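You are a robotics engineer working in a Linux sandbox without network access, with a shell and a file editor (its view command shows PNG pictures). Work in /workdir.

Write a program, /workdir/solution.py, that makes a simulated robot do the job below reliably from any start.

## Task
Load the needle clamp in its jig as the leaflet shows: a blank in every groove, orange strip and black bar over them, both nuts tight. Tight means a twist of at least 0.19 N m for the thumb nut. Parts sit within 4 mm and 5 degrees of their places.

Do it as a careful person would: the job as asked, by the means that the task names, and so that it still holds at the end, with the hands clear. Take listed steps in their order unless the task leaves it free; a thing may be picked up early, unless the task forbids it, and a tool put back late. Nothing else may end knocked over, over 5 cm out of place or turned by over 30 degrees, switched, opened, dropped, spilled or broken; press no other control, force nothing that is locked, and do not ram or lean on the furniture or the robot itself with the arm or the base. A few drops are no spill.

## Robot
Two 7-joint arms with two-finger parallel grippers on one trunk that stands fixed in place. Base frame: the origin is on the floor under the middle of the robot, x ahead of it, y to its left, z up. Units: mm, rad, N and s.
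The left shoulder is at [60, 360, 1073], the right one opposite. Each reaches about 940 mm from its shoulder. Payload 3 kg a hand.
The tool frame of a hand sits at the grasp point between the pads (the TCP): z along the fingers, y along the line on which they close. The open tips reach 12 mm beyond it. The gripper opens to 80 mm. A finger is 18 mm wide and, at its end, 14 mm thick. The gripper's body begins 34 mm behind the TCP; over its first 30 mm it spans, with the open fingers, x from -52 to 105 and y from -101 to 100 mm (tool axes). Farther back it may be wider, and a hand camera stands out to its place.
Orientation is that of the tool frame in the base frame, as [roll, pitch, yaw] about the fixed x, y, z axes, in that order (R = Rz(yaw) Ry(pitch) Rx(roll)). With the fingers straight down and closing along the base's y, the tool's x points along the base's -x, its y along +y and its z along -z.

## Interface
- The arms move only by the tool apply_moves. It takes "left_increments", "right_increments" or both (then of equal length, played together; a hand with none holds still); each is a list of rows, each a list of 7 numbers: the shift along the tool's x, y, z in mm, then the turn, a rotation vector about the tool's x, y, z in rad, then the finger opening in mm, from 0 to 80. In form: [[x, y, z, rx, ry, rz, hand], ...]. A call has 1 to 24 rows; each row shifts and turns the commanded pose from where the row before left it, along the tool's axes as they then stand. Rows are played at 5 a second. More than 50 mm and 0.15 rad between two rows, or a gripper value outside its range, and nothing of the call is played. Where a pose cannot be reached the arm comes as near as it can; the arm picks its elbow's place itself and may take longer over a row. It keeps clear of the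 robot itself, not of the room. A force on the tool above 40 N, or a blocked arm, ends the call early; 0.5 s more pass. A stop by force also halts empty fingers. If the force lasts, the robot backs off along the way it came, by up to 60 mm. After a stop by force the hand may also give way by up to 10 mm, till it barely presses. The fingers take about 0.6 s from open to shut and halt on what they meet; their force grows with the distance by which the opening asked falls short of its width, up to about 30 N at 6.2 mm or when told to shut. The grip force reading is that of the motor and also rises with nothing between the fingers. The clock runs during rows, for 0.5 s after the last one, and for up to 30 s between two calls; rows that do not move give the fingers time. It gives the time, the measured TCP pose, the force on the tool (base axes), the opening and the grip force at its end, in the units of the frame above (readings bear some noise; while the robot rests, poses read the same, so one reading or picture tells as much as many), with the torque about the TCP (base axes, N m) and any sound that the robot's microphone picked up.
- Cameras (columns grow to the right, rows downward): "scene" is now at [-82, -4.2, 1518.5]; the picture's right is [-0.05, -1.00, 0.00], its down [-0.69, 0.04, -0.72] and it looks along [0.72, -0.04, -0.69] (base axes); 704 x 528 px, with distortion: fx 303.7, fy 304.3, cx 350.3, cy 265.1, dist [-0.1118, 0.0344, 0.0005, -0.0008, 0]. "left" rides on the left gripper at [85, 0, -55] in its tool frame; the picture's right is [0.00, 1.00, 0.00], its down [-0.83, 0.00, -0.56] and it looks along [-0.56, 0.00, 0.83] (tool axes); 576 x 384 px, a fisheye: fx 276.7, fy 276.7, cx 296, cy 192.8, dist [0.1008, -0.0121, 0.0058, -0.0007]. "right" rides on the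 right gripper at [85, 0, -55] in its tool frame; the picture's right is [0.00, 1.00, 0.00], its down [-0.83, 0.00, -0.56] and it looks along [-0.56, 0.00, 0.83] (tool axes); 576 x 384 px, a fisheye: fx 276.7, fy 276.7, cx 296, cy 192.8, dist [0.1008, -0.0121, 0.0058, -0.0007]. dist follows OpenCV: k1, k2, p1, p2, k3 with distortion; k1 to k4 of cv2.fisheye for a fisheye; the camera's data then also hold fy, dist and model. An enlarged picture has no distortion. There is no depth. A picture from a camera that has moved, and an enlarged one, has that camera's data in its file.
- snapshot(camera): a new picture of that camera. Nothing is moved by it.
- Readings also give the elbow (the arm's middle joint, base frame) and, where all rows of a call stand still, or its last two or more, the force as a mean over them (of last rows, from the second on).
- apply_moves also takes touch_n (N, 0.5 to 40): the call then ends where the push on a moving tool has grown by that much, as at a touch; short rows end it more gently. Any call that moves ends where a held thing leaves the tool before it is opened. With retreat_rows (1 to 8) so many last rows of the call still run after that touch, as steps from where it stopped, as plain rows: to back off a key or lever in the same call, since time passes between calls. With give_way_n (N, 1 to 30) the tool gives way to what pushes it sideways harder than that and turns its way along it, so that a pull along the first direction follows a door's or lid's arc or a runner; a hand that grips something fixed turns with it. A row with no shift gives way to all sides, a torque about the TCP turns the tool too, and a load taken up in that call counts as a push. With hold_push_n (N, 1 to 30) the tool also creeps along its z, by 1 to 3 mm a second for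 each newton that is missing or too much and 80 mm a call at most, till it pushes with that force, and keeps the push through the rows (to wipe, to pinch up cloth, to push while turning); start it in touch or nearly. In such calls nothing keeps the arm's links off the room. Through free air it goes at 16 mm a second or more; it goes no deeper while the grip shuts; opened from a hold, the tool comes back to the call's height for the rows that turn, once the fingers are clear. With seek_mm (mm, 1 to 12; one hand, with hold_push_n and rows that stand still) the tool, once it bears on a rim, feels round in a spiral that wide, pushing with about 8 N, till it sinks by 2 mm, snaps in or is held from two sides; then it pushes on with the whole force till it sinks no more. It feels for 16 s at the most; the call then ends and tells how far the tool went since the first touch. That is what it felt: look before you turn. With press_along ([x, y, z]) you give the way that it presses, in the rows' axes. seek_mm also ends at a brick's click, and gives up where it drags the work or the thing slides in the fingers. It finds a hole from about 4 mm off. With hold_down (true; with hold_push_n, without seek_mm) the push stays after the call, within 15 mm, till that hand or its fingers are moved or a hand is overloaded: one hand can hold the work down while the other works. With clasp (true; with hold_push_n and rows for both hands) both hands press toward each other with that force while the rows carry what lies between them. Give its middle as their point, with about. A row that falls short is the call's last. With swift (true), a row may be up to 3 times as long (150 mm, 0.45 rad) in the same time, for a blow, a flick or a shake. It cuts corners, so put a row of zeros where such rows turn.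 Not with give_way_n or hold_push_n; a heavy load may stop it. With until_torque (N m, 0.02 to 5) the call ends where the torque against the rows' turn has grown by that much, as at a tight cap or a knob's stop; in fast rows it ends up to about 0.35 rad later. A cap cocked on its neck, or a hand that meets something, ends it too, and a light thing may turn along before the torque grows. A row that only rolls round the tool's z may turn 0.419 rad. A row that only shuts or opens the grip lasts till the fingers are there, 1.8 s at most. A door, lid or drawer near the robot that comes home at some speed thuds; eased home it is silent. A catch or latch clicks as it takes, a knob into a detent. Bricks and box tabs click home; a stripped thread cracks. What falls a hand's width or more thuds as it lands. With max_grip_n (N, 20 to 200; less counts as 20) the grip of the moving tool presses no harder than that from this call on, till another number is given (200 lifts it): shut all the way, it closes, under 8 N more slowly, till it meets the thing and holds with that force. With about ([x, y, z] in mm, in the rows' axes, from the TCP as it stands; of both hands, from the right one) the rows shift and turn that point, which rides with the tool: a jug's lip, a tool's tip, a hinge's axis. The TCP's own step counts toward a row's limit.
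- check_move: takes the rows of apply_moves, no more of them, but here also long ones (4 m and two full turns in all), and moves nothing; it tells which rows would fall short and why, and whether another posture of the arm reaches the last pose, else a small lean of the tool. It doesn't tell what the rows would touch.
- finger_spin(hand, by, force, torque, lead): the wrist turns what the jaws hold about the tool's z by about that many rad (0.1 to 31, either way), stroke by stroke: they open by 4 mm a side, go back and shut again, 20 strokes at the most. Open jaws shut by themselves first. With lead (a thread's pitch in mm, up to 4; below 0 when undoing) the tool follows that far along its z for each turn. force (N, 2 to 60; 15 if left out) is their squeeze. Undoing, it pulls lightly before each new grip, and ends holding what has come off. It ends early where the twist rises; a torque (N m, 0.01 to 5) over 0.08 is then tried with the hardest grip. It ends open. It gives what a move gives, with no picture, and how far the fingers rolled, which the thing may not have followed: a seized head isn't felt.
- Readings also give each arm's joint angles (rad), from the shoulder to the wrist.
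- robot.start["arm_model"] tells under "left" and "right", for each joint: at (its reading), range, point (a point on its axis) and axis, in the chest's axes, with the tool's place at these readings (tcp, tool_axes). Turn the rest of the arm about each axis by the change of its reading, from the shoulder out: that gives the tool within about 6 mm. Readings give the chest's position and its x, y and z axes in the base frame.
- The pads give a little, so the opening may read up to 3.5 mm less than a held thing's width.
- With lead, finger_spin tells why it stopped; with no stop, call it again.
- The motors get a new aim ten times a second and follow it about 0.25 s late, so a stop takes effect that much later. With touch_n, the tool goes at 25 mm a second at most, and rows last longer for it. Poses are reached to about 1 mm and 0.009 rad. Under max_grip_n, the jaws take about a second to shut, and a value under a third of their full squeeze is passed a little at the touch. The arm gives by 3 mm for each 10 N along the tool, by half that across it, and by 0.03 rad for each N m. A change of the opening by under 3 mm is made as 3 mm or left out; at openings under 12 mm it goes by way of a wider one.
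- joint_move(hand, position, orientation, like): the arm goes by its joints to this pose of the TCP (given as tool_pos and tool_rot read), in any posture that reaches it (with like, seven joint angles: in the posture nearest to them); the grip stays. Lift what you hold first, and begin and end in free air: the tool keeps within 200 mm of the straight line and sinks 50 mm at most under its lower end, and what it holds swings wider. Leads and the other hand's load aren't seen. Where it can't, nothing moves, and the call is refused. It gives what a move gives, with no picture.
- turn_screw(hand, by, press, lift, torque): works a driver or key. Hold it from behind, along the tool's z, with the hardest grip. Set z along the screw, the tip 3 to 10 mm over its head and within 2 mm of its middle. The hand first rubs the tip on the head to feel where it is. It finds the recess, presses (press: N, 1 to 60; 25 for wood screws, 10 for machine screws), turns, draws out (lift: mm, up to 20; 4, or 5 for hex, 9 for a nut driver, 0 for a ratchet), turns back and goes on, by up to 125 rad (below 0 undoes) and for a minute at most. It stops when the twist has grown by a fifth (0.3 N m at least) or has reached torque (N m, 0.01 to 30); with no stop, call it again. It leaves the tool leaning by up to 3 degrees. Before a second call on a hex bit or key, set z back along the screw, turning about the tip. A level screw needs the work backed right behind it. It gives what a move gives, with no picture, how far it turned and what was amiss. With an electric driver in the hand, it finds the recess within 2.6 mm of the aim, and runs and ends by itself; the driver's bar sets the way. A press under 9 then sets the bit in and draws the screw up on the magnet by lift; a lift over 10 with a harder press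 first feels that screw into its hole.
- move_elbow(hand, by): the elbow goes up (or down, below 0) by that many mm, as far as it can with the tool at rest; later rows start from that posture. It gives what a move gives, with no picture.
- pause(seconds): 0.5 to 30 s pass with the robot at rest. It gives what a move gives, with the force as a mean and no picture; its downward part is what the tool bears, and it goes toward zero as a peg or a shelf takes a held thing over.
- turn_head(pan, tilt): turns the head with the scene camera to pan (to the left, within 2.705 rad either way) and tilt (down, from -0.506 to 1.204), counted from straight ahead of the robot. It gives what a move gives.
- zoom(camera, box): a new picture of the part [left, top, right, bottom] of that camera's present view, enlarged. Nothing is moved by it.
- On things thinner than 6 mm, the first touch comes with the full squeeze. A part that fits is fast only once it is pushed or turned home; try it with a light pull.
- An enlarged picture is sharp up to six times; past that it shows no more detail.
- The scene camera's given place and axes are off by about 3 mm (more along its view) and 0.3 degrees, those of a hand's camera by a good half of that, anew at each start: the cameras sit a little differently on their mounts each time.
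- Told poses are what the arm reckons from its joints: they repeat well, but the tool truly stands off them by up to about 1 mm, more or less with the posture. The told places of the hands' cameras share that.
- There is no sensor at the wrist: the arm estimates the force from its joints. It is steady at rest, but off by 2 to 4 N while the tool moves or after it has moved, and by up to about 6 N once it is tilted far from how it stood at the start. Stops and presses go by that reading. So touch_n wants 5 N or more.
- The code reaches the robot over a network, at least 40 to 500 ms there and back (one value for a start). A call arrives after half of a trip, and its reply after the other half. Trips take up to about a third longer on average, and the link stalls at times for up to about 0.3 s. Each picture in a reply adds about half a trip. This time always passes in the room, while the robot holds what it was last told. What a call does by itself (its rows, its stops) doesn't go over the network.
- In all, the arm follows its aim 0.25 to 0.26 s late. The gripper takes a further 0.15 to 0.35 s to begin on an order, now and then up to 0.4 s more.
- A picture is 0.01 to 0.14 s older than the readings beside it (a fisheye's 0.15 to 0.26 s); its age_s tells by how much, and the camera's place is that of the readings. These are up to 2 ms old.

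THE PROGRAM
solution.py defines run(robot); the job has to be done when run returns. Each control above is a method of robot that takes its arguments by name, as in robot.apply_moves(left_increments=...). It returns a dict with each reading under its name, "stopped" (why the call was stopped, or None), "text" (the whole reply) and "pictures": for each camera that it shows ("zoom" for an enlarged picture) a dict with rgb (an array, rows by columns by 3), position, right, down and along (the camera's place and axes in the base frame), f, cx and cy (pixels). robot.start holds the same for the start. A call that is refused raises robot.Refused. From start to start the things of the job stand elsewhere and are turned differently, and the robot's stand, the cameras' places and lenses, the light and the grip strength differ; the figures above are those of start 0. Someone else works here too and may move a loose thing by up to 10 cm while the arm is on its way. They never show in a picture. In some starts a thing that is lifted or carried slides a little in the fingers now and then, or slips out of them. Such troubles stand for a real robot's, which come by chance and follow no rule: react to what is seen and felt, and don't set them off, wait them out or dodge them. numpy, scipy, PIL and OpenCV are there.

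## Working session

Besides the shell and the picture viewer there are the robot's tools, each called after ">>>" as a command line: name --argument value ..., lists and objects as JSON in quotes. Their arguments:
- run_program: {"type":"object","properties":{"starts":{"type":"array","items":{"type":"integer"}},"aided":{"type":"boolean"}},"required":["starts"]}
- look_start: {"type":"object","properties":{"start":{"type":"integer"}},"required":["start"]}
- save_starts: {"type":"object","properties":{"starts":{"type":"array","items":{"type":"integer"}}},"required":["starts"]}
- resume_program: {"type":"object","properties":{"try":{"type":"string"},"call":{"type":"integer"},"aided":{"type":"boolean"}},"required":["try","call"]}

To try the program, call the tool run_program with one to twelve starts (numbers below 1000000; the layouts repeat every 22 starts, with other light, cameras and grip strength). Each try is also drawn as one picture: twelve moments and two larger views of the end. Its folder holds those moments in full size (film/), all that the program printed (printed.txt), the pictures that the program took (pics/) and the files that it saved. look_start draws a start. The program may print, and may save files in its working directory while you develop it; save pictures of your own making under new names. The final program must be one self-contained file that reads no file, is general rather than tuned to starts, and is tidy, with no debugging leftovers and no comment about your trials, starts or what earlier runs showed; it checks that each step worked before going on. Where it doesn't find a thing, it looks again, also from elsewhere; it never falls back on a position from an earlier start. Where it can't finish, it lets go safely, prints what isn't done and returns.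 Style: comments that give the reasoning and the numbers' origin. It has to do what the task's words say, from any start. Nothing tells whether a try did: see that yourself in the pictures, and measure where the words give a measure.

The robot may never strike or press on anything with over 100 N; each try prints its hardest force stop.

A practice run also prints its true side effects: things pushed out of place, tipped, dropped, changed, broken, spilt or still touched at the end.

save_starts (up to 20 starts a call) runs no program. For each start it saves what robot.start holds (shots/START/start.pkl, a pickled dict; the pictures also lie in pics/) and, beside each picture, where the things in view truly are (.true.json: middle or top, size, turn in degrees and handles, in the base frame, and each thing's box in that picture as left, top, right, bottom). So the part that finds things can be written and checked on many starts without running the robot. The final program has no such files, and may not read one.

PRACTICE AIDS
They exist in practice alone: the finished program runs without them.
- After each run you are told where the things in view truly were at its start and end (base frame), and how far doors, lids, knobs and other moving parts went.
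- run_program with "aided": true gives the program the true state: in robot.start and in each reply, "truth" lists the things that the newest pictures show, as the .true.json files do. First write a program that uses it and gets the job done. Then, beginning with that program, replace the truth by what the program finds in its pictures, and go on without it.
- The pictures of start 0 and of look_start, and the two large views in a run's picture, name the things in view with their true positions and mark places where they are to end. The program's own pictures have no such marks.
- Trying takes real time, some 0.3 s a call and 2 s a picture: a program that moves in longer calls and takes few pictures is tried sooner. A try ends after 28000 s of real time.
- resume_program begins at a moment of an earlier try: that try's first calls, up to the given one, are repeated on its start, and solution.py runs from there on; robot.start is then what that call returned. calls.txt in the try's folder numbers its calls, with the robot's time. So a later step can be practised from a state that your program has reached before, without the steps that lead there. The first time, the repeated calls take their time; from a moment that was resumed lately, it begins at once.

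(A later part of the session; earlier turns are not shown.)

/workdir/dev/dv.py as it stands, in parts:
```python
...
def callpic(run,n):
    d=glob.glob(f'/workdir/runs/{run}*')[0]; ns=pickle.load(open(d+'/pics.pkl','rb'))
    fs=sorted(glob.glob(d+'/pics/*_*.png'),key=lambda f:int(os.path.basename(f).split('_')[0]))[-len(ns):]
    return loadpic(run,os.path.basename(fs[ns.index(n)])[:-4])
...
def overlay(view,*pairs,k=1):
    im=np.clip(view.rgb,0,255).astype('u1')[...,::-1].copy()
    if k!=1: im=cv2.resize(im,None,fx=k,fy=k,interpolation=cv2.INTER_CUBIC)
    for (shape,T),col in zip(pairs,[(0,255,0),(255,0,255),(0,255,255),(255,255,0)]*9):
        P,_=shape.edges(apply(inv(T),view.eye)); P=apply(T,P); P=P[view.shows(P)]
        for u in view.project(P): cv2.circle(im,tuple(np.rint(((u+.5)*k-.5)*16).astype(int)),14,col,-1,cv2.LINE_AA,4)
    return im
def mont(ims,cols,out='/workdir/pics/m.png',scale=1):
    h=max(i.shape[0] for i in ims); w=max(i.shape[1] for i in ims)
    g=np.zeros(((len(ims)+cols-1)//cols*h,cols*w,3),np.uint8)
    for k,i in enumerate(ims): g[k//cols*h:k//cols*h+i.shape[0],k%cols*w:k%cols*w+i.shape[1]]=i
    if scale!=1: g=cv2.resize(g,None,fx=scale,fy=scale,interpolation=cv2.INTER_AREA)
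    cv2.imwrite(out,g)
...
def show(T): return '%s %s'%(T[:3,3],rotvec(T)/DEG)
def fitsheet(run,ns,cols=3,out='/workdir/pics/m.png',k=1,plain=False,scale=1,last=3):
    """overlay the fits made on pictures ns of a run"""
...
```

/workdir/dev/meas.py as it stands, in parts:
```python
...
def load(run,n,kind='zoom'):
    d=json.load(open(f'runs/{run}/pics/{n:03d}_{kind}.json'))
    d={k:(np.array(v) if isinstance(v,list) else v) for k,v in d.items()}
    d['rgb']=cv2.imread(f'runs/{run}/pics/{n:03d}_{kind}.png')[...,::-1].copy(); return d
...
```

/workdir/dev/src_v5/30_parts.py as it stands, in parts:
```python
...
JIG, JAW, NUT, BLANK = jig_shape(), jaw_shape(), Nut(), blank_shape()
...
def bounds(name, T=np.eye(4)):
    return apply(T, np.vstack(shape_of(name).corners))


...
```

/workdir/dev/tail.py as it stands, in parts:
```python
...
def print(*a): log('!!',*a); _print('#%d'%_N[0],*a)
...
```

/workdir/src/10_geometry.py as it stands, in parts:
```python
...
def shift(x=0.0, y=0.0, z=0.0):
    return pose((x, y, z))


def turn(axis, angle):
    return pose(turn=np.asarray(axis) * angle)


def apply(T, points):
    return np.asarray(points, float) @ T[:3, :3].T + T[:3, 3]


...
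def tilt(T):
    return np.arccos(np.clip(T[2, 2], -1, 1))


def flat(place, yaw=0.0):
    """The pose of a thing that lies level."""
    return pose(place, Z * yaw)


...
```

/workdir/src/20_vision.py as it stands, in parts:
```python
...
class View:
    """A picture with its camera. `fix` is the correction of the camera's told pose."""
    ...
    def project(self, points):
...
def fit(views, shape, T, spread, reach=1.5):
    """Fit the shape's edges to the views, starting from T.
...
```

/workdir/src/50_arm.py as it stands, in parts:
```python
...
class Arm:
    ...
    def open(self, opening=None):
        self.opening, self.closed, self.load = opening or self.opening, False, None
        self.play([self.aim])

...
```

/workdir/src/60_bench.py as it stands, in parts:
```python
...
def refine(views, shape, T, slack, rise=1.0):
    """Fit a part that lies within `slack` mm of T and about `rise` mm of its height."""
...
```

```bash
cd /workdir; sed -n 810,866p runs/033_start97/log.txt | sed 's/ q \[.*//' | cut -c1-230
```

```text
== checkpoint run_down_nut1 call 297 real 1039 s
== checkpoint fetch_nut_nut1 call 297 real 1039 s
#298 t779 apply_ r rows11  -> [ 500.3 -329.8 1037.9] w36.9 g0 F[ 2.4 -0.1  1.2] 
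#299 t782 apply_ l rows15  -> [ 637.5 -115.2  799.5] w38.5 g0 F[ 2.8  0.6 -1.1] 
   fit NUT [300] [ 634.86 -114.85  738.99] [-0.02  0.02 -0.  ] q0.64 moved [-0.05 -0.36 -0.  ] 188:0.64
#301 t784 apply_ l rows2  -> [ 635.2 -114.4  778.6] w38.5 g0 F[ 1.3 -0.6 -1.6] 
#302 t788 apply_ l rows17 {'touch_n': 7.0} -> [ 635.5 -114.8  754.2] w38.5 g0 F[-0.5  0.2  0.4] 
#303 t789 apply_ l rows1  -> [ 635.5 -114.8  754.3] w25.2 g22 F[-0.3  0.3  0.7] 
#304 t790 apply_ l rows5  -> [ 636.1 -114.3  765.5] w25.2 g22 F[ 1.9  0.6 -1.5] 
#305 t793 apply_ l rows10  -> [808.2  59.  822.8] w25.2 g22 F[ 0.8 -0.2 -1.5] 
   fit NUT [306] [808.12  59.15 808.13] [-0.37 -1.83  0.41] q0.73 moved [-1.01  0.32  0.61] 150:0.73
   fit shape [306] [816.   -49.15 748.11] [ 0.08  0.48 -0.12] q0.78 moved [ 0.25  0.13 -0.89] 10:0.90 1602:0.75 215:0.93
   see_nut [ 0.35 -1.13 28.61]
#307 t795 apply_ l rows2  -> [807.6  60.1 823.2] w25.2 g22 F[-0.2 -0.4 -0.8] 
   fit NUT [308] [807.09  60.18 808.15] [-0.39 -1.79  0.4 ] q0.73 moved [-0.36  0.26  0.24] 150:0.73
   fit shape [308] [815.87 -50.14 748.76] [ 0.02  0.49 -0.09] q0.78 moved [ 0.37  0.01 -0.85] 9:0.78 1600:0.76 216:0.91
   see_nut [-0.52  0.83 28.07]
#309 t797 apply_ l rows2  -> [807.1  58.9 823.1] w25.2 g22 F[ 0.6  0.2 -0.8] 
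#310 t801 apply_ l rows19 {'touch_n': 7.0} -> [809.1  59.2 805.9] w25.2 g22 F[ 0.4  0.5 -0.7] stopped in row 17 (left hand): the force on the tool changed by as much as was asked; the commanded pose now lies on the row's line, as 
#311 t802 apply_ l rows2  -> [808.   58.8 822.5] w25.2 g22 F[ 0.4  0.  -0.9] 
   fit NUT [312] [810.23  58.5  805.42] [-1.07 -1.4  -0.13] q0.68 moved [-0.66 -0.09  0.13] 152:0.67
   fit shape [312] [815.79 -50.28 748.62] [ 0.06  0.48 -0.09] q0.77 moved [-0.08  0.36 -0.14] 9:0.67 1611:0.75 215:0.94
   see_nut [ 2.74 -0.67 25.44]
#313 t804 apply_ l rows2  -> [805.1  59.  823.4] w25.2 g22 F[ 1.4  0.5 -1.7] 
   fit NUT [314] [807.31  58.79 806.21] [-0.63 -1.41 -0.13] q0.67 moved [-0.67 -0.    0.02] 151:0.67
   fit shape [314] [815.66 -50.41 748.44] [ 0.05  0.49 -0.11] q0.77 moved [-0.12 -0.13 -0.18] 9:1.00 1674:0.74 218:0.93
   see_nut [-0.11 -0.26 26.4 ]
#315 t806 apply_ l rows2  -> [803.3  59.3 822.6] w25.2 g22 F[ 1.9  1.2 -1. ] 
   fit NUT [316] [805.3   58.76 805.55] [-0.63 -1.43 -0.13] q0.68 moved [-0.5   0.04  0.16] 151:0.68
   fit shape [316] [815.53 -50.45 748.79] [-0.03  0.43 -0.11] q0.79 moved [ 0.37 -0.04 -1.15] 8:0.75 1645:0.77 219:0.92
   see_nut [-1.92 -0.34 25.54]
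#317 t808 apply_ l rows2  -> [803.2  59.2 822.6] w25.2 g22 F[ 1.9  1.4 -0.9] 
#318 t812 apply_ l rows17 {'touch_n': 7.0} -> [804.3  59.9 798.3] w25.2 g22 F[ 2.3  0.2 -1. ] 
#319 t853 finger l rows0 {'by': 12.566370614359172, 'lead': 1.0, 'force': 15.0, 'torque': 0.3} -> [806.4  60.4 798.6] w39.6 g0 F[ 1.4  0.1 -0.9] 
    TEXT fingers rolled: 12.566 | strokes: 5 torque [-0.09, 0.27, -0.06]
#320 t858 apply_ l rows24  -> [701.   60.  819.2] w39.6 g0 F[ 1.2  1.  -0.6] 
#321 t861 apply_ l rows10  -> [807.8  59.2 819.9] w39.6 g0 F[-0.2  0.7 -0.1] 
   fit NUT [322] [805.53  59.79 777.6 ] [ 0.05  0.41 -0.12] q0.75 moved [ 1.52  0.33 -2.21] 196:0.74
   fit shape [322] [815.75 -50.49 747.95] [ 0.03  0.61 -0.12] q0.79 moved [ 0.22 -0.05 -0.84] 9:0.78 1523:0.77 148:0.99
   see_nut [-1.82  0.78 -1.72]
#323 t866 apply_ l rows19 {'touch_n': 7.0} -> [809.   58.8 795.2] w39.6 g0 F[-0.6  2.   0.7] 
#324 t875 finger l rows0 {'by': 3.141592653589793, 'lead': 1.0, 'force': 15.0, 'torque': 0.3} -> [805.7  60.  795.1] w38.7 g0 F[ 0.9  1.3 -1.1] 
    TEXT fingers rolled: 3.142 | strokes: 2 torque [-0.17, 0.15, 0.0]
#325 t880 apply_ l rows24  -> [700.9  58.1 816.1] w38.7 g0 F[-0.5  0.6 -1.8] 
#326 t883 apply_ l rows10  -> [808.1  59.1 819.9] w38.7 g0 F[1.  0.5 0.6] 
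   fit NUT [327] [806.31  60.5  777.29] [ 0.04  0.51 -0.13] q0.78 moved [-0.28 -0.01 -0.02] 196:0.77
   fit shape [327] [815.78 -49.62 747.48] [-0.01  0.49 -0.1 ] q0.78 moved [ 0.03  0.37 -0.47] 9:0.78 1526:0.76 149:0.99
   see_nut [-0.96  0.6  -1.44]
== checkpoint tighten_nut1 call 327 real 1187 s
#328 t885 apply_ l rows2  -> [808.2  59.9 820.1] w38.7 g0 F[1.4 0.3 0.5] 
   fit NUT [329] [806.73  59.82 778.32] [ 0.01  0.4  -0.11] q0.68 moved [ 0.2  -0.08 -0.41] 196:0.68
   fit shape [329] [815.87 -50.3  748.82] [-0.03  0.53 -0.11] q0.80 moved [-0.41  0.32 -0.15] 9:0.56 1487:0.78 151:0.99
   see_nut [-0.67  0.59 -1.72]
#330 t890 apply_ l rows17 {'touch_n': 7.0} -> [809.3  59.4 795.4] w38.7 g0 F[ 1.  -2.7  0.5] 
#331 t892 apply_ l rows7  -> [809.1  59.  795.7] w38.7 g0 F[ 0.9  0.3 -0.3] 
#332 t893 apply_ l rows1  -> [809.3  60.1 795.8] w38.7 g0 F[0.  0.  0.6] 
#333 t894 apply_ l rows1  -> [809.3  60.1 795.8] w38.7 g0 F[-0.8  0.2  0. ] 
```

```bash
cd /workdir; cat dev/dv.py; cat dev/off.py
```

```text
import glob,json,pickle,sys,os
import numpy as np, cv2
_src=''.join(open(f).read() for f in sorted(glob.glob('/workdir/src/*.py')))
exec(compile(_src,'solution','exec'),globals())
np.set_printoptions(precision=2,suppress=True,linewidth=160)
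def callpic(run,n):
    d=glob.glob(f'/workdir/runs/{run}*')[0]; ns=pickle.load(open(d+'/pics.pkl','rb'))
    fs=sorted(glob.glob(d+'/pics/*_*.png'),key=lambda f:int(os.path.basename(f).split('_')[0]))[-len(ns):]
    return loadpic(run,os.path.basename(fs[ns.index(n)])[:-4])
def loadpic(run,n):
    f=glob.glob(f'/workdir/runs/{run}*/pics/{n:03d}_*.json')[0] if isinstance(n,int) else glob.glob(f'/workdir/runs/{run}*/pics/{n}.json')[0]
    d={k:(np.array(v) if isinstance(v,list) else v) for k,v in json.load(open(f)).items()}
    d['rgb']=cv2.imread(f[:-4]+'png')[...,::-1].copy(); return d
def overlay(view,*pairs,k=1):
    im=np.clip(view.rgb,0,255).astype('u1')[...,::-1].copy()
    if k!=1: im=cv2.resize(im,None,fx=k,fy=k,interpolation=cv2.INTER_CUBIC)
    for (shape,T),col in zip(pairs,[(0,255,0),(255,0,255),(0,255,255),(255,255,0)]*9):
        P,_=shape.edges(apply(inv(T),view.eye)); P=apply(T,P); P=P[view.shows(P)]
        for u in view.project(P): cv2.circle(im,tuple(np.rint(((u+.5)*k-.5)*16).astype(int)),14,col,-1,cv2.LINE_AA,4)
    return im
def mont(ims,cols,out='/workdir/pics/m.png',scale=1):
    h=max(i.shape[0] for i in ims); w=max(i.shape[1] for i in ims)
    g=np.zeros(((len(ims)+cols-1)//cols*h,cols*w,3),np.uint8)
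    for k,i in enumerate(ims): g[k//cols*h:k//cols*h+i.shape[0],k%cols*w:k%cols*w+i.shape[1]]=i
    if scale!=1: g=cv2.resize(g,None,fx=scale,fy=scale,interpolation=cv2.INTER_AREA)
    cv2.imwrite(out,g)
def toolT(d,h):
    return pose(d[h+'_tool_pos'],Rotation.from_euler('xyz',d[h+'_tool_rot']).as_rotvec())
def show(T): return '%s %s'%(T[:3,3],rotvec(T)/DEG)
def fitsheet(run,ns,cols=3,out='/workdir/pics/m.png',k=1,plain=False,scale=1,last=3):
    """overlay the fits made on pictures ns of a run"""
    d=glob.glob(f'/workdir/runs/{run}*')[0]; F=pickle.load(open(d+'/fits.pkl','rb')); ims=[]
    for n in ns:
        pic=callpic(run,n); mine=[(dict(vs)[n],nm,T,q) for vs,nm,T,q in F if n in dict(vs)]
        v=View(pic,mine[0][0] if mine else np.eye(4))
        mine=[m for m in mine if m[1] in globals()][-last:]
        im=overlay(v,*([] if plain else [(globals()[nm],T) for _,nm,T,q in mine]),k=k)
        cv2.putText(im,f'{n} '+' '.join(f'{nm}:{q:.2f}' for _,nm,T,q in mine),(3,14),0,0.45,(0,255,255),1); ims.append(im)
    mont(ims,cols,out,scale)
exec(open('/workdir/dev/dv.py').read())
import time
def offjob(pkl):
    st=pickle.load(open(pkl,'rb')); job=Job.__new__(Job); st.pop('_n')
    for side in('left','right'):
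        a=Arm.__new__(Arm); a.__dict__.update(st.pop('_'+side)); a.reply={side+'_grip_width':80.0}; setattr(job,side,a)
    job.__dict__.update(st); return job
```

```bash
cd /workdir; sed -n 108,175p runs/033_start97/log.txt | sed 's/ q \[.*//' | cut -c1-200 | grep -v "^   fit NUT.*q0\.[0-5]" | head -70; python - <<'E'
exec(open('dev/dv.py').read())
fitsheet('033_start97',[300,306,322,295+1],cols=2,plain=True)
E
```

```text
#48 t104 apply_ r rows2  -> [ 937.7 -336.4  779.5] w38.2 g0 F[ 2.2  0.8 -0.2] 
#49 t108 apply_ r rows17 {'touch_n': 7.0} -> [ 938.3 -336.6  755. ] w38.2 g0 F[ 2.2 -0.2 -0.3] 
#50 t109 apply_ r rows1  -> [ 938.3 -336.6  755.1] w24.9 g22 F[ 2.5 -0.4 -0.1] 
#51 t110 apply_ r rows5  -> [ 938.3 -336.7  766.4] w24.9 g22 F[ 2.3  0.3 -0.7] 
#52 t113 apply_ r rows12  -> [ 632.7 -115.4  816.4] w34.9 g0 F[0.6 0.5 0.1] 
!! dropped nut 1 near [ 700. -165.  818.]
#53 t115 apply_ r rows1  -> [ 632.9 -115.1  816.6] w0.0 g18 F[1.5 0.5 0.2] 
!! Mishap: the nut 1 slipped out of the right hand.
#54 t116 apply_ r rows2  -> [ 632.6 -115.1  855.9] w0.0 g17 F[ 0.3  0.1 -0.7] 
#55 t117 apply_ r rows3  -> [ 549.  -114.5  853.6] w80.0 g0 F[0.5 1.3 0.2] 
   find_in ('nut 1', 56, False, '')
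   TRUTH mp jaw [648.0, -401.0, 761.0] y-91.0 t0;  blank [702.0, 313.0, 762.0] y-98.0 t0;  blank [701.0, 295.0, 762.0] y-98.0 t0;  blank [699.0, 277.0, 762.0] y-98.0 t0;  blank [695.0, 259.0, 762.0] y
#58 t126 apply_ r rows24  -> [ 502.3 -322.1 1030.9] w80.0 g0 F[3.1 1.2 0.7] 
#59 t127 apply_ r rows2  -> [ 500.3 -330.  1039.5] w80.0 g0 F[ 1.9  1.  -0.4] 
#60 t131 joint_ r rows0 {'position': [500.3, -330.0, 1039.5], 'orientation': [3.142, 0.27, -3.14], 'like': [0.0, 0.792, 0.0, 2.592, 0.0, 0.909, 0.0]} -> [ 500.1 -329.9 1039.7] w80.0 g0 F[0.2 0.8 0. ] 
    TEXT  torque [-0.06, 0.14, -0.25]Traceback (most recent call last):
  File "<stdin>", line 2, in <module>
  File "<string>", line 34, in fitsheet
  File "<string>", line 9, in callpic
ValueError: 296 is not in list
```

View /workdir/pics/m.png

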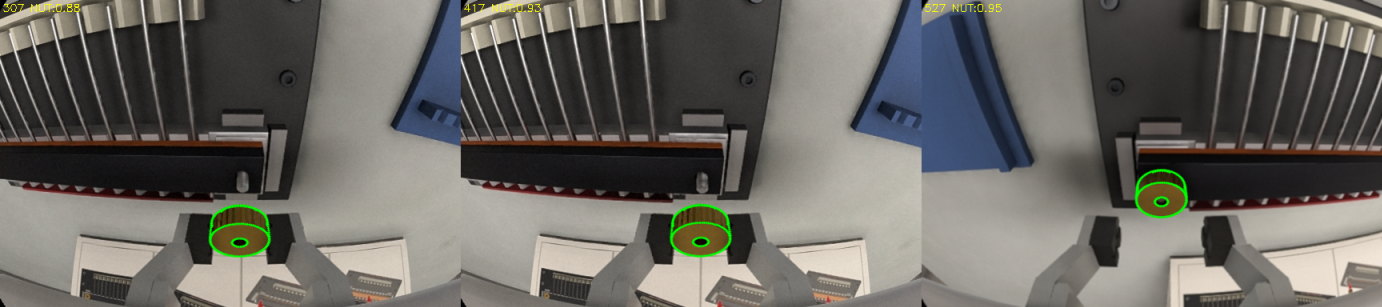

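```bash
cd /workdir; grep -n "find_in\|^#6[0-9]\|^#7[0-9]" runs/033_start97/log.txt | sed 's/ q \[.*//' | cut -c1-160 | sed -n 8,40p; grep -n "fit NUT" runs/033_start97/log.txt | sed -n 4,90p | sort -t q -k2 | tail -8; python - <<'E'
exec(open('dev/dv.py').read())
print(pickle.load(open('runs/033_start97/pics.pkl','rb'))[20:40])
fitsheet('033_start97',[300,306,322,314],cols=2,plain=True)
E
```

```text
65:   find_in ('strip', 15, True, '[ 745.35 -356.76  759.48] [ 0.    0.   -0.89]')
90:   find_in ('bar', 15, True, '[ 805.07 -357.64  759.48] [ 0.    0.   -0.85]')
148:   find_in ('nut 1', 56, False, '')
152:#60 t131 joint_ r rows0 {'position': [500.3, -330.0, 1039.5], 'orientation': [3.142, 0.27, -3.14], 'like': [0.0, 0.792, 0.0, 2.592, 0.0, 0.909, 0.0]} -> [ 5
478:   find_in ('nut 1', 61, True, '[ 760.4  -214.56  739.53] [0. 0. 0.]')
481:#66 t168 apply_ r rows24  -> [ 611.6 -246.   877.7] w38.4 g0 F[ 0.5  1.4 -0.8] 
482:#67 t170 apply_ r rows7  -> [ 761.9 -212.   801. ] w38.4 g0 F[ 0.8 -1.5 -1.6] 
484:#69 t172 apply_ r rows2  -> [ 762.5 -212.5  780.6] w38.4 g0 F[ 1.   0.4 -1. ] 
485:#70 t176 apply_ r rows18 {'touch_n': 7.0} -> [ 762.3 -212.1  756.6] w38.4 g0 F[ 1.8  1.  -0.9] 
486:#71 t177 apply_ r rows1  -> [ 762.3 -212.1  756.6] w25.1 g22 F[ 1.8  1.1 -1. ] 
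487:#72 t179 apply_ r rows5  -> [ 762.4 -212.2  768.6] w25.1 g22 F[ 0.6  1.4 -1.6] 
488:#73 t182 apply_ r rows11  -> [ 637.1 -113.9  767. ] w25.1 g22 F[ 2.8  1.7 -0.7] 
489:#74 t184 apply_ r rows10 {'touch_n': 7.0} -> [ 637.2 -113.2  756.7] w25.1 g22 F[ 3.2  0.1 -0.1] stopped in row 10 (right hand): the force on the tool change
490:#75 t185 apply_ r rows1  -> [ 637.2 -113.2  756.6] w37.9 g0 F[ 3.2  0.1 -0.4] 
491:#76 t187 apply_ r rows3  -> [ 637.3 -113.4  801.4] w37.9 g0 F[ 0.8 -0.2 -1.3] 
494:#78 t193 apply_ r rows24  -> [ 646.4 -323.8  842.5] w63.0 g0 F[ 1.6  0.1 -0.9] 
495:#79 t195 apply_ r rows9  -> [ 649.5 -401.1  849.2] w63.0 g0 F[ 0.1 -0.4 -0.1] 
1163:#600 t1297 apply_ l rows1  -> [809.4  58.4 795.8] w38.7 g0 F[0.  0.  0.2] 
1164:#601 t1298 apply_ l rows1  -> [809.3  58.4 795.7] w38.7 g0 F[-0.7  0.5  1.3] 
1165:#602 t1298 apply_ l rows1  -> [809.2  59.1 795.7] w38.7 g0 F[ 1.   0.4 -0.2] 
1166:#603 t1299 apply_ l rows1  -> [809.   58.6 795.6] w38.7 g0 F[ 1.7 -1.2 -1.3] 
1167:#604 t1300 apply_ l rows1  -> [809.1  58.7 795.6] w38.7 g0 F[ 0.5  0.  -0.5] 
1168:#605 t1301 apply_ l rows1  -> [809.1  58.6 795.6] w38.7 g0 F[ 0.  -1.1 -0.2] 
1169:#606 t1302 apply_ l rows1  -> [809.1  58.6 795.7] w38.7 g0 F[ 0.2 -0.7 -1.5] 
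1171:#607 t1303 apply_ l rows1  -> [809.1  59.6 795.7] w24.8 g22 F[-0.3  1.4 -0.2] 
1172:#608 t1303 apply_ l rows1  -> [808.8  59.3 795.7] w24.8 g22 F[0.8 2.5 0.8] 
1173:#609 t1304 apply_ l rows1  -> [808.7  59.2 795.7] w24.8 g22 F[-1.5  5.   0.6] 
1174:#610 t1305 apply_ l rows1  -> [808.9  59.2 795.6] w24.8 g22 F[-5.1  7.6  0.6] 
1175:#611 t1306 apply_ l rows1  -> [808.7  59.1 795.7] w24.8 g22 F[-1.   3.4  1.2] 
1176:#612 t1306 apply_ l rows1  -> [808.8  59.3 795.6] w24.8 g22 F[0.  5.3 1.6] 
1177:#613 t1307 apply_ l rows1  -> [809.1  59.3 795.5] w24.8 g22 F[-2.6  3.9  0. ] 
1178:#614 t1308 apply_ l rows1  -> [809.   59.2 795.5] w24.8 g22 F[-0.5  4.9 -0.6] 
1179:#615 t1309 apply_ l rows1  -> [808.9  59.2 795.6] w24.8 g22 F[0.6 2.8 0.2] 
200:   fit NUT [63] [ 762.56 -213.98  751.98] [ 117.67   18.45 -117.67] q0.41 moved [ 0.44 -0.1  -0.86] 186:0.41
201:   fit NUT [63] [ 762.69 -213.89  751.95] [ 117.21   19.2  -117.21] q0.41 moved [ 0.48 -0.05 -0.68] 186:0.41
185:   fit NUT [63] [ 760.66 -214.44  739.36] [ 0. -0.  0.] q0.63 moved [-0.71  0.11 -0.16] 196:0.63
184:   fit NUT [63] [ 760.26 -214.59  739.62] [ 0. -0.  0.] q0.64 moved [-0.35 -0.12  0.1 ] 196:0.67
58:   fit NUT [25] [ 946.7  -335.47  739.63] [ 0.02 -0.17 -0.  ] q0.85 moved [ 0.01 -0.   -0.  ] 210:0.85
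95:   fit NUT [36] [ 883.22 -275.73  739.63] [ 0.02  0.07 -0.  ] q0.90 moved [-0.13  0.22  0.  ] 186:0.89
107:   fit NUT [47] [ 942.36 -336.19  739.63] [-0.03 -0.02 -0.  ] q0.93 moved [-0.33  0.29 -0.  ] 183:0.93
104:   fit NUT [45] [637.14 -50.26 739.63] [-0.01 -0.15 -0.01] q0.97 moved [ 0.46 -0.48  0.  ] 186:0.98
[28, 29, 30, 31, 32, 33, 36, 45, 47, 56, 57, 61, 62, 63, 64, 65, 68, 77, 80, 86]
```

View /workdir/pics/m.png

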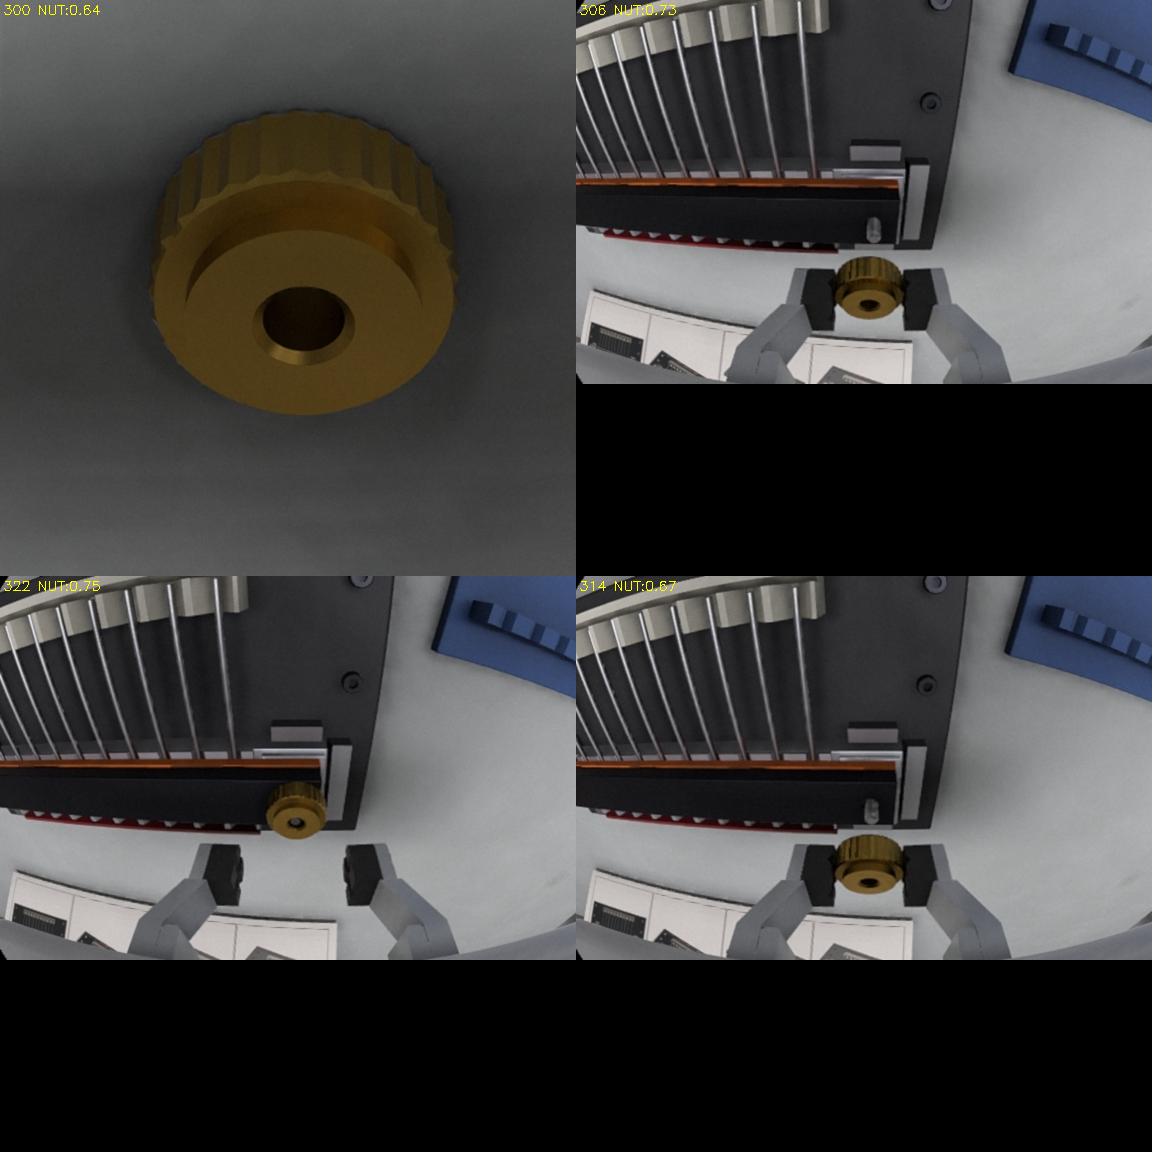

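```bash
cd /workdir; sed -n 152,480p runs/033_start97/log.txt | grep "fit NUT" | awk '{k=$3; if(!(k in n)) n[k]=0; n[k]++; if (n[k]<=2 || ($0 ~ /q0\.[6-9]/) || ($0 ~ /1[78][0-9]\.[0-9 ]* .*q/ && n[k]<30)) print}' | cut -c1-150 | head -50; sed -n 483p runs/033_start97/log.txt;  sed -n 492,493p runs/033_start97/log.txt; cat src/30_parts.py | grep -n -i -A14 "nut"  | head -70; python - <<'E'
exec(open('dev/dv.py').read())
fitsheet('033_start97',[62,63,64,65,68,77],cols=3,plain=True,scale=0.6)
E
```

```text
   fit NUT [62] [671.72 -83.52 749.53] [0. 0. 0.] q0.00 moved [0. 0. 0.] 206:0.00
   fit NUT [62] [678.08 -77.74 739.53] [0. 0. 0.] q0.00 moved [0. 0. 0.] 206:0.00
   fit NUT [62] [674.37 -81.05 762.13] [  0. 180.   0.] q0.00 moved [0. 0. 0.] 229:0.00
   fit NUT [63] [ 760.26 -214.59  739.62] [ 0. -0.  0.] q0.64 moved [-0.35 -0.12  0.1 ] 196:0.67
   fit NUT [63] [ 760.66 -214.44  739.36] [ 0. -0.  0.] q0.63 moved [-0.71  0.11 -0.16] 196:0.63
   fit NUT [63] [ 763.52 -213.49  752.31] [ -0. 180.   0.] q0.68 moved [ 0.54 -0.18 -0.19] 197:0.64
   fit NUT [63] [ 763.3  -213.55  752.49] [ -0. 180.   0.] q0.67 moved [ 0.42 -0.13 -0.37] 197:0.64
   fit NUT [64] [ 753.41 -217.09  746.18] [ 0. -0.  0.] q0.71 moved [-0.34 -0.38 -0.25] 192:0.70
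   fit NUT [64] [ 760.24 -214.6   739.67] [ 0. -0.  0.] q0.70 moved [-0.36  0.12  0.15] 196:0.70
   fit NUT [64] [ 753.71 -216.81  761.35] [   0. -180.    0.] q0.64 moved [-0.38 -0.29  0.78] 215:0.64
   fit NUT [64] [ 763.73 -213.43  752.24] [  -0. -180.   -0.] q0.69 moved [ 0.44 -0.07 -0.11] 196:0.66
   fit NUT [65] [ 753.26 -217.15  746.31] [ 0. -0.  0.] q0.70 moved [-0.03 -0.63 -0.12] 192:0.70
   fit NUT [65] [ 760.24 -214.62  739.68] [ 0. -0.  0.] q0.71 moved [-0.35  0.12  0.15] 196:0.71
   fit NUT [65] [ 753.44 -216.9   761.57] [  -0. -180.    0.] q0.63 moved [-0.51  0.08  0.55] 215:0.63
   fit NUT [65] [ 763.68 -213.5   752.23] [   0. -180.   -0.] q0.64 moved [ 0.48 -0.13 -0.11] 197:0.64
   fit NUT [68] [ 761.29 -214.87  739.53] [-0.03  0.03 -0.  ] q0.76 moved [-0.11 -0.31  0.  ] 186:0.76
   fit NUT [77] [ 636.91 -115.49  739.63] [-0.07  0.   -0.01] q0.67 moved [ 0.24  0.29 -0.  ] 186:0.63
== checkpoint install_jaw call 77 real 277 s
18:NUT_RADIUS, NUT_BOSS, NUT_HEIGHT = 12.9, 9.9, 13.0
19:NUT_BORE = 5.0  # a nut sinks this far over its stud before the thread meets it
20-CARRIER = 20.0  # the pallet and the rest hold their parts this high over the table
21-
22-
23-def teeth(xs, flank, crest):
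24-    """Edges and solids of a row of V notches, whose floors lie 12 mm high."""
25-    lines, solids = [], []
26-    for y, s in itertools.product(GROOVES, SIDES):
27-        foot, top = y + s * flank, y + s * crest
28-        lines += [[(x, top, 20) for x in xs], [(x, foot, 12) for x in xs]]
29-        lines += [[(x, foot, 12), (x, top, 20)] for x in xs]
30-    for y in np.append(GROOVES - PITCH / 2, 90):
31-        wide, narrow = (np.clip([y - PITCH / 2 + d, y + PITCH / 2 - d], -90, 90) for d in (flank, crest))
32-        solids.append(np.vstack([box(xs, wide, [12]), box(xs, narrow, [20])]))
33-    return lines, solids
--
99:class Nut(Shape):
100-    """A knurled wheel on a short boss."""
101-
102-    def __init__(self):
103:        lines = [ring(0, 0, NUT_HEIGHT - 0.5, NUT_RADIUS - 0.2, 48), ring(0, 0, 3.2, NUT_RADIUS - 0.1, 48),
104:                 ring(0, 0, 0.1, NUT_BOSS, 48), ring(0, 0, NUT_HEIGHT, 3.3), ring(0, 0, 0, 3.3)]
105:        solids = [drum(0, 0, NUT_RADIUS - 0.2, (3.2, NUT_HEIGHT - 0.5)), drum(0, 0, NUT_BOSS, (0, 4))]
106:        super().__init__(lines, solids, [((0, 0, 3.5), (0, 0, NUT_HEIGHT - 1), NUT_RADIUS)], step=1.0)
107-
108-    def could_be(self, view, points, rate, colour, change):
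109-        # Brass borders on most of its edges; only the shaded knurl looks grey. It is yellower than the strip.
110-        r, g, b = np.moveaxis(colour, 2, 0)
111-        return ((r > 1.5 * b + 3) & (g - b > 0.5 * (r - b))).any(1).mean() > 0.4
112-
113-
114-def blank_shape():
115-    """The origin is its centre; it lies along x."""
116-    r = BLANK_RADIUS
117-    a = np.linspace(0, 2 * np.pi, 13)
118-    ends = [np.stack([np.full(13, 59.8 * s), r * np.cos(a), r * np.sin(a)], 1) for s in SIDES]
119-    return Shape(ends, [np.vstack(ends)], [((-59, 0, 0), (59, 0, 0), r)], step=1.5)
120-
--
140:JIG, JAW, NUT, BLANK = jig_shape(), jaw_shape(), Nut(), blank_shape()
141-STRIP, BAR = Plank(STRIP_THICK, 14.05, (1, 0, -1)), Plank(BAR_THICK, 13.95, (-1, -1, -1))
142-PALLET, REST = pallet_shape(), rest_shape()
143:SHAPES = {"jig": JIG, "jaw": JAW, "strip": STRIP, "bar": BAR, "nut": NUT, "blank": BLANK,
144-          "pallet": PALLET, "rest": REST}
145-
146-
147-def shape_of(name):
148-    """A thing's name begins with its kind."""
149-    return SHAPES[name.split()[0]]
150-
151-
152-def bounds(name, T=np.eye(4)):
153-    return apply(T, np.vstack(shape_of(name).corners))
154-
155-
156-def width_of(name):
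157-    """The width at which the fingers take a part: its lesser one."""
```

View /workdir/pics/m.png

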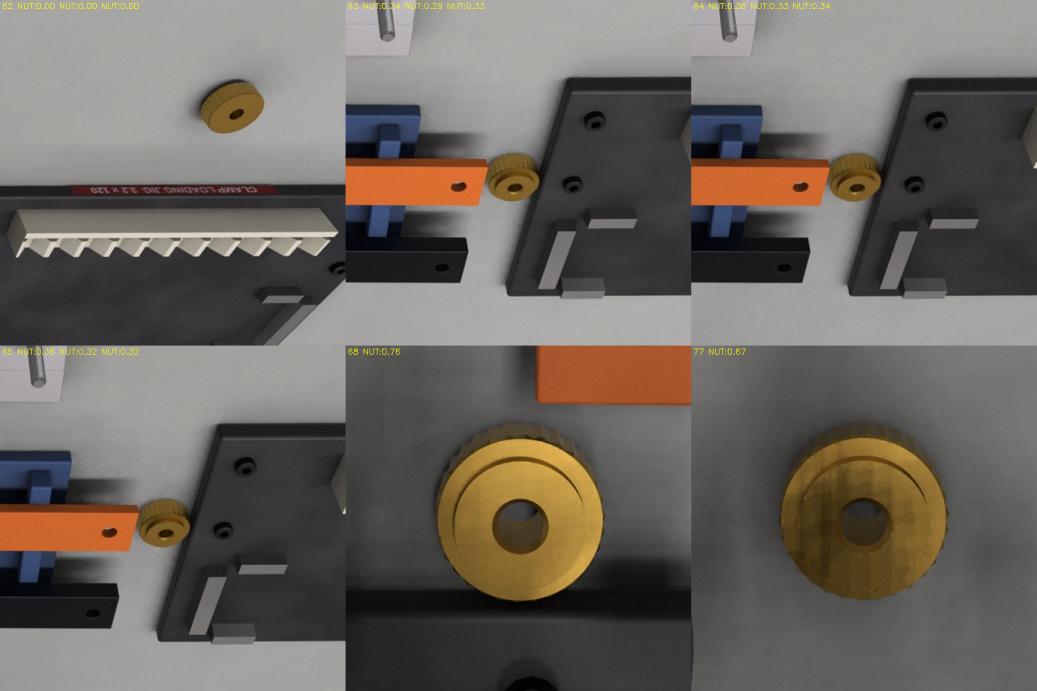

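```bash
cd /workdir; cat src/20_vision.py | sed -n 60,219p; ls runs/033_start97/*.pkl | head -12
```

```text
    for line in lines:
        line = np.asarray(line, float)
        for a, b in zip(line, line[1:]):
            n = max(1, int(round(norm(b - a) / step)))
            points.append(a + np.outer((np.arange(n) + 0.5) / n, b - a))
            along.append(np.tile(unit(b - a), (n, 1)))
    return np.vstack(points), np.vstack(along)


def ring(x, y, z, radius, n=24):
    # A fitted point is the middle of a chord, so the corners lie a little outside.
    a, radius = np.linspace(0, 2 * np.pi, n + 1), radius / np.cos(np.pi / n)
    return np.stack([x + radius * np.cos(a), y + radius * np.sin(a), np.full(n + 1, z)], 1)


def frame(xs, ys, z):
    return [(xs[i], ys[j], z) for i, j in ((0, 0), (1, 0), (1, 1), (0, 1), (0, 0))]


class Shape:
    """A part: the edges that show in pictures, and convex solids that hide them.

    `rods` (end, end, radius) are cylinders, whose outline depends on the eye.
    A long part's `ends` begin this far from its middle, along y.
    """

    def __init__(self, lines, solids, rods=(), step=2.0, ends=None):
        self.points, self.along = dotted(lines, step)
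        self.rods, self.step, self.ends = rods, step, ends
        self.corners = list(solids)
        self.solids = [planes(s) for s in solids]

    def joined(self, other, T):
        """This shape with the other one fixed to it at T."""
        both = Shape([], self.corners + [apply(T, c) for c in other.corners],
                     list(self.rods) + [(*apply(T, [a, b]), r) for a, b, r in other.rods],
                     self.step, self.ends)
        both.points = np.vstack([self.points, apply(T, other.points)])
        both.along = np.vstack([self.along, other.along @ T[:3, :3].T])
        return both

    def edges(self, eye):
        outline = []
        for a, b, radius in self.rods:
            a, b = np.array(a, float), np.array(b, float)
            axis = unit(b - a)
            to_eye = eye - a - axis * ((eye - a) @ axis)
            near = min(radius / max(norm(to_eye), 1e-6), 1.0)
            for side in (-1, 1):
                off = near * unit(to_eye) + side * np.sqrt(1 - near ** 2) * np.cross(axis, unit(to_eye))
                outline.append([a + radius * off, b + radius * off])
        points, along = dotted(outline, self.step)
        points, along = np.vstack([self.points, points]), np.vstack([self.along, along])
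        seen = self.visible(eye, points)
        return points[seen], along[seen]

    def visible(self, eye, points):
        # The solids are shrunk, so that an edge is not hidden by its own faces.
        return ~hidden(eye, points, self.solids, -0.15)

    def could_be(self, view, points, rate, colour, change):
        """Which changes of colour across the edge points could be this part's edges."""
        return True


def profiles(view, shape, T, reach):
    """The contrast across each visible edge point, out to `reach` mm either side.

    Gives the contrast by pixel of offset, the pixels a mm at each point, how each
    point's offset changes with a small move in the part's own axes, and the points.
    """
    points, along = shape.edges(apply(inv(T), view.eye))
    seen = view.shows(apply(T, points))
    points, along = points[seen], along[seen]
    if not len(points):
        return None
    here = apply(T, points)
    pixels = view.project(here)
    tangent = unit(view.project(apply(T, points + 0.1 * along)) - pixels)
    normal = tangent[:, ::-1] * (1, -1)
    rate = np.stack([10 * ((view.project(here + 0.1 * axis) - pixels) * normal).sum(1)
                     for axis in T[:3, :3].T], 1)
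    scale = norm(rate, axis=1)
    offsets = span(np.clip(reach * scale.max(), 3, 150) + 2, 1)
    grid = pixels[:, None] + offsets[:, None] * normal[:, None]
    colour = sum(view.sample(grid + k * tangent[:, None]) for k in (-3, -1.5, 0, 1.5, 3)) / 5
    # Contrast counts against the local brightness: the black bar on the dark jig matters too.
    change = np.gradient(colour, axis=1)
    contrast = norm(change, axis=2) / np.sqrt(colour.mean(2) + 15)
    contrast *= view.inside(grid, 1) & shape.could_be(view, points, rate, colour, change)
    return contrast, scale, np.hstack([rate, np.cross(points, rate)]), points


FAINT = 0.3  # contrast that grain alone stays under


def search(views, shape, T, moves, blur):
    """The pose, out of T and these small moves (rows of six), that puts most edges on contrast."""
    reach = norm(moves[:, :3], axis=1).max() + norm(moves[:, 3:], axis=1).max() * 125
    score = np.zeros(len(moves))
    for view in views:
        found = profiles(view, shape, T, reach)
        if found is None:
            continue
        contrast, scale, jacobian, _ = (a[::1 + len(a) // 500] for a in found)
        width = max(blur * np.median(scale), 1.0)
        merit = cv2.dilate(contrast / (contrast + 3 * FAINT), np.ones((1, 2 * int(width) + 1)))
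        merit = cv2.GaussianBlur(merit, (2 * int(2 * width) + 1, 1), width)
        last = merit.shape[1] - 1
        for row, slope in zip(merit, jacobian):
            score += row[np.clip(np.rint(moves @ slope + last / 2), 0, last).astype(int)]
    best = moves[np.argmax(score)]
    return T @ pose(best[:3], best[3:])


def grid_moves(**axes):
    """All combinations of steps along x, y, z and about them (rx, ry, rz); each is (limit, step)."""
    spans = [span(*axes[name]) if name in axes else [0.0] for name in ("x", "y", "z", "rx", "ry", "rz")]
    return np.array(list(itertools.product(*spans)))


def nearest_edges(view, shape, T, width):
    """For each edge point: how a move shifts it and how far off its edge shows, both in units of
    `width` mm, how plain that edge is, and which end of the part it tells of (-1, 1, or 0 for none)."""
    found = profiles(view, shape, T, 2 * width)
    if found is None:
        return np.zeros((0, 6)), np.zeros(0), np.zeros(0), np.zeros(0)
    contrast, scale, jacobian, points = found
    left, mid, right = contrast[:, :-2], contrast[:, 1:-1], contrast[:, 2:]
    offset = np.arange(mid.shape[1]) - mid.shape[1] // 2 \
        + 0.5 * (right - left) / np.maximum(2 * mid - left - right, 1e-6)
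    slack = np.maximum(width * scale, 1.2)[:, None]
    merit = np.where((mid > left) & (mid >= right) & (mid > FAINT),
                     mid / (mid + 3 * FAINT) / (1 + (offset / slack) ** 2) ** 2, 0)
    pick = np.arange(len(mid)), merit.argmax(1)
    crosswise = np.abs(jacobian[:, 1]) > 0.3 * scale
    end = np.sign(points[:, 1]) * (np.abs(points[:, 1]) > (shape.ends or np.inf)) * crosswise
    return jacobian / slack, np.where(merit[pick] > 0, (offset / slack)[pick], 9), merit[pick], end


def fit(views, shape, T, spread, reach=1.5):
    """Fit the shape's edges to the views, starting from T.

    `spread` is how far each of the six coordinates is expected to be off (0 holds it).
    Gives the pose and the share of the visible edge points that found their edge.
    """
    spread = np.maximum(spread, 1e-6)
    moved = np.zeros(6)
    for width in (reach, reach, 0.6 * reach, 0.6, 0.4, 0.3, 0.3):
        rows, gaps, merit, end = map(np.concatenate, zip(*[nearest_edges(v, shape, T, width) for v in views]))
        step = np.linalg.solve((rows.T * merit) @ rows + np.diag(spread ** -2.0),
                               (rows.T * merit) @ gaps - moved / spread ** 2)
        T, moved = T @ pose(step[:3], step[3:]), moved + step
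    hits = np.abs(gaps) < 1
    # Long edges and rows of teeth match just as well a tooth further on, so each end that is in
    # view has to match too. The ends are short and rounded, and get a tenth for free.
    shares = [hits[end == side].mean() + 0.1 for side in (-1, 1) if (end == side).sum() >= 15]
    return T, min(shares + [hits.sum() / max(len(hits), 30)])


runs/033_start97/fits.pkl
runs/033_start97/pics.pkl
runs/033_start97/state_033_fetch_nut_nut0.pkl
runs/033_start97/state_045_fetch_nut_nut1.pkl
runs/033_start97/state_065_fetch_nut_nut1.pkl
runs/033_start97/state_077_install_jaw.pkl
runs/033_start97/state_094_cover_blanks.pkl
runs/033_start97/state_094_load_blank.pkl
runs/033_start97/state_109_load_blank.pkl
runs/033_start97/state_122_load_blank.pkl
runs/033_start97/state_135_load_blank.pkl
runs/033_start97/state_148_load_blank.pkl
```

```bash
cd /workdir; cat > dev/t7.py <<'E'
exec(open('dev/off.py').read())
run='033_start97'
F=pickle.load(open(f'runs/{run}/fits.pkl','rb'))
ims=[]
for n in (63,68,77,300,45,47):
    mine=[(dict(vs)[n],nm,T,q) for vs,nm,T,q in F if n in dict(vs) and nm=='NUT']
    fix,_,T,q=max((m for m in mine if tilt(m[2])<0.3),key=lambda m:m[3])
    v=View(callpic(run,n),fix)
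    mid=apply(T,Z*6.5)
    U=flat(mid)@turn(X,np.pi)@shift(z=-6.5)
    U,qu=refine([v],NUT,U,4,rise=1.0); U,qu=fit([v],NUT,U,[1,1,1,0.004,0.004,0],1.2)
    print(n,q,qu,show(T),show(U))
    p=v.project(mid[None])[0]; r=int(np.ptp(v.project(bounds('nut',T)),axis=0).max()*0.6)
    k=340/(2*r)
    for W in (T,U):
        im=overlay(v,(NUT,W),k=k); c=(p*k).astype(int); ims.append(im[max(c[1]-170,0):c[1]+170,max(c[0]-170,0):c[0]+170])
mont(ims,4)
E
python dev/t7.py
```

```text
63 0.6377551020408163 0.7043478260869566 [ 760.26 -214.59  739.62] [ 0. -0.  0.] [ 763.27 -213.71  752.72] [-178.01   -0.     -0.56]
68 0.7634408602150538 0.8369098712446352 [ 761.29 -214.87  739.53] [-0.03  0.03 -0.  ] [ 760.71 -213.3   750.27] [179.23   0.     1.44]
77 0.6666666666666666 0.7905982905982906 [ 636.91 -115.49  739.63] [-0.07  0.   -0.01] [ 636.96 -114.21  750.04] [179.23  -0.    -0.64]
300 0.6382978723404256 0.7863247863247863 [ 634.86 -114.85  738.99] [-0.02  0.02 -0.  ] [ 636.93 -114.94  750.69] [-179.96    0.     -0.84]
45 0.9731182795698925 0.6196581196581197 [637.14 -50.26 739.63] [-0.01 -0.15 -0.01] [636.43 -50.28 754.22] [179.9   -0.     2.85]
47 0.9344262295081968 0.7232142857142857 [ 942.36 -336.19  739.63] [-0.03 -0.02 -0.  ] [ 942.18 -336.15  751.92] [179.47  -0.    -3.66]
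```

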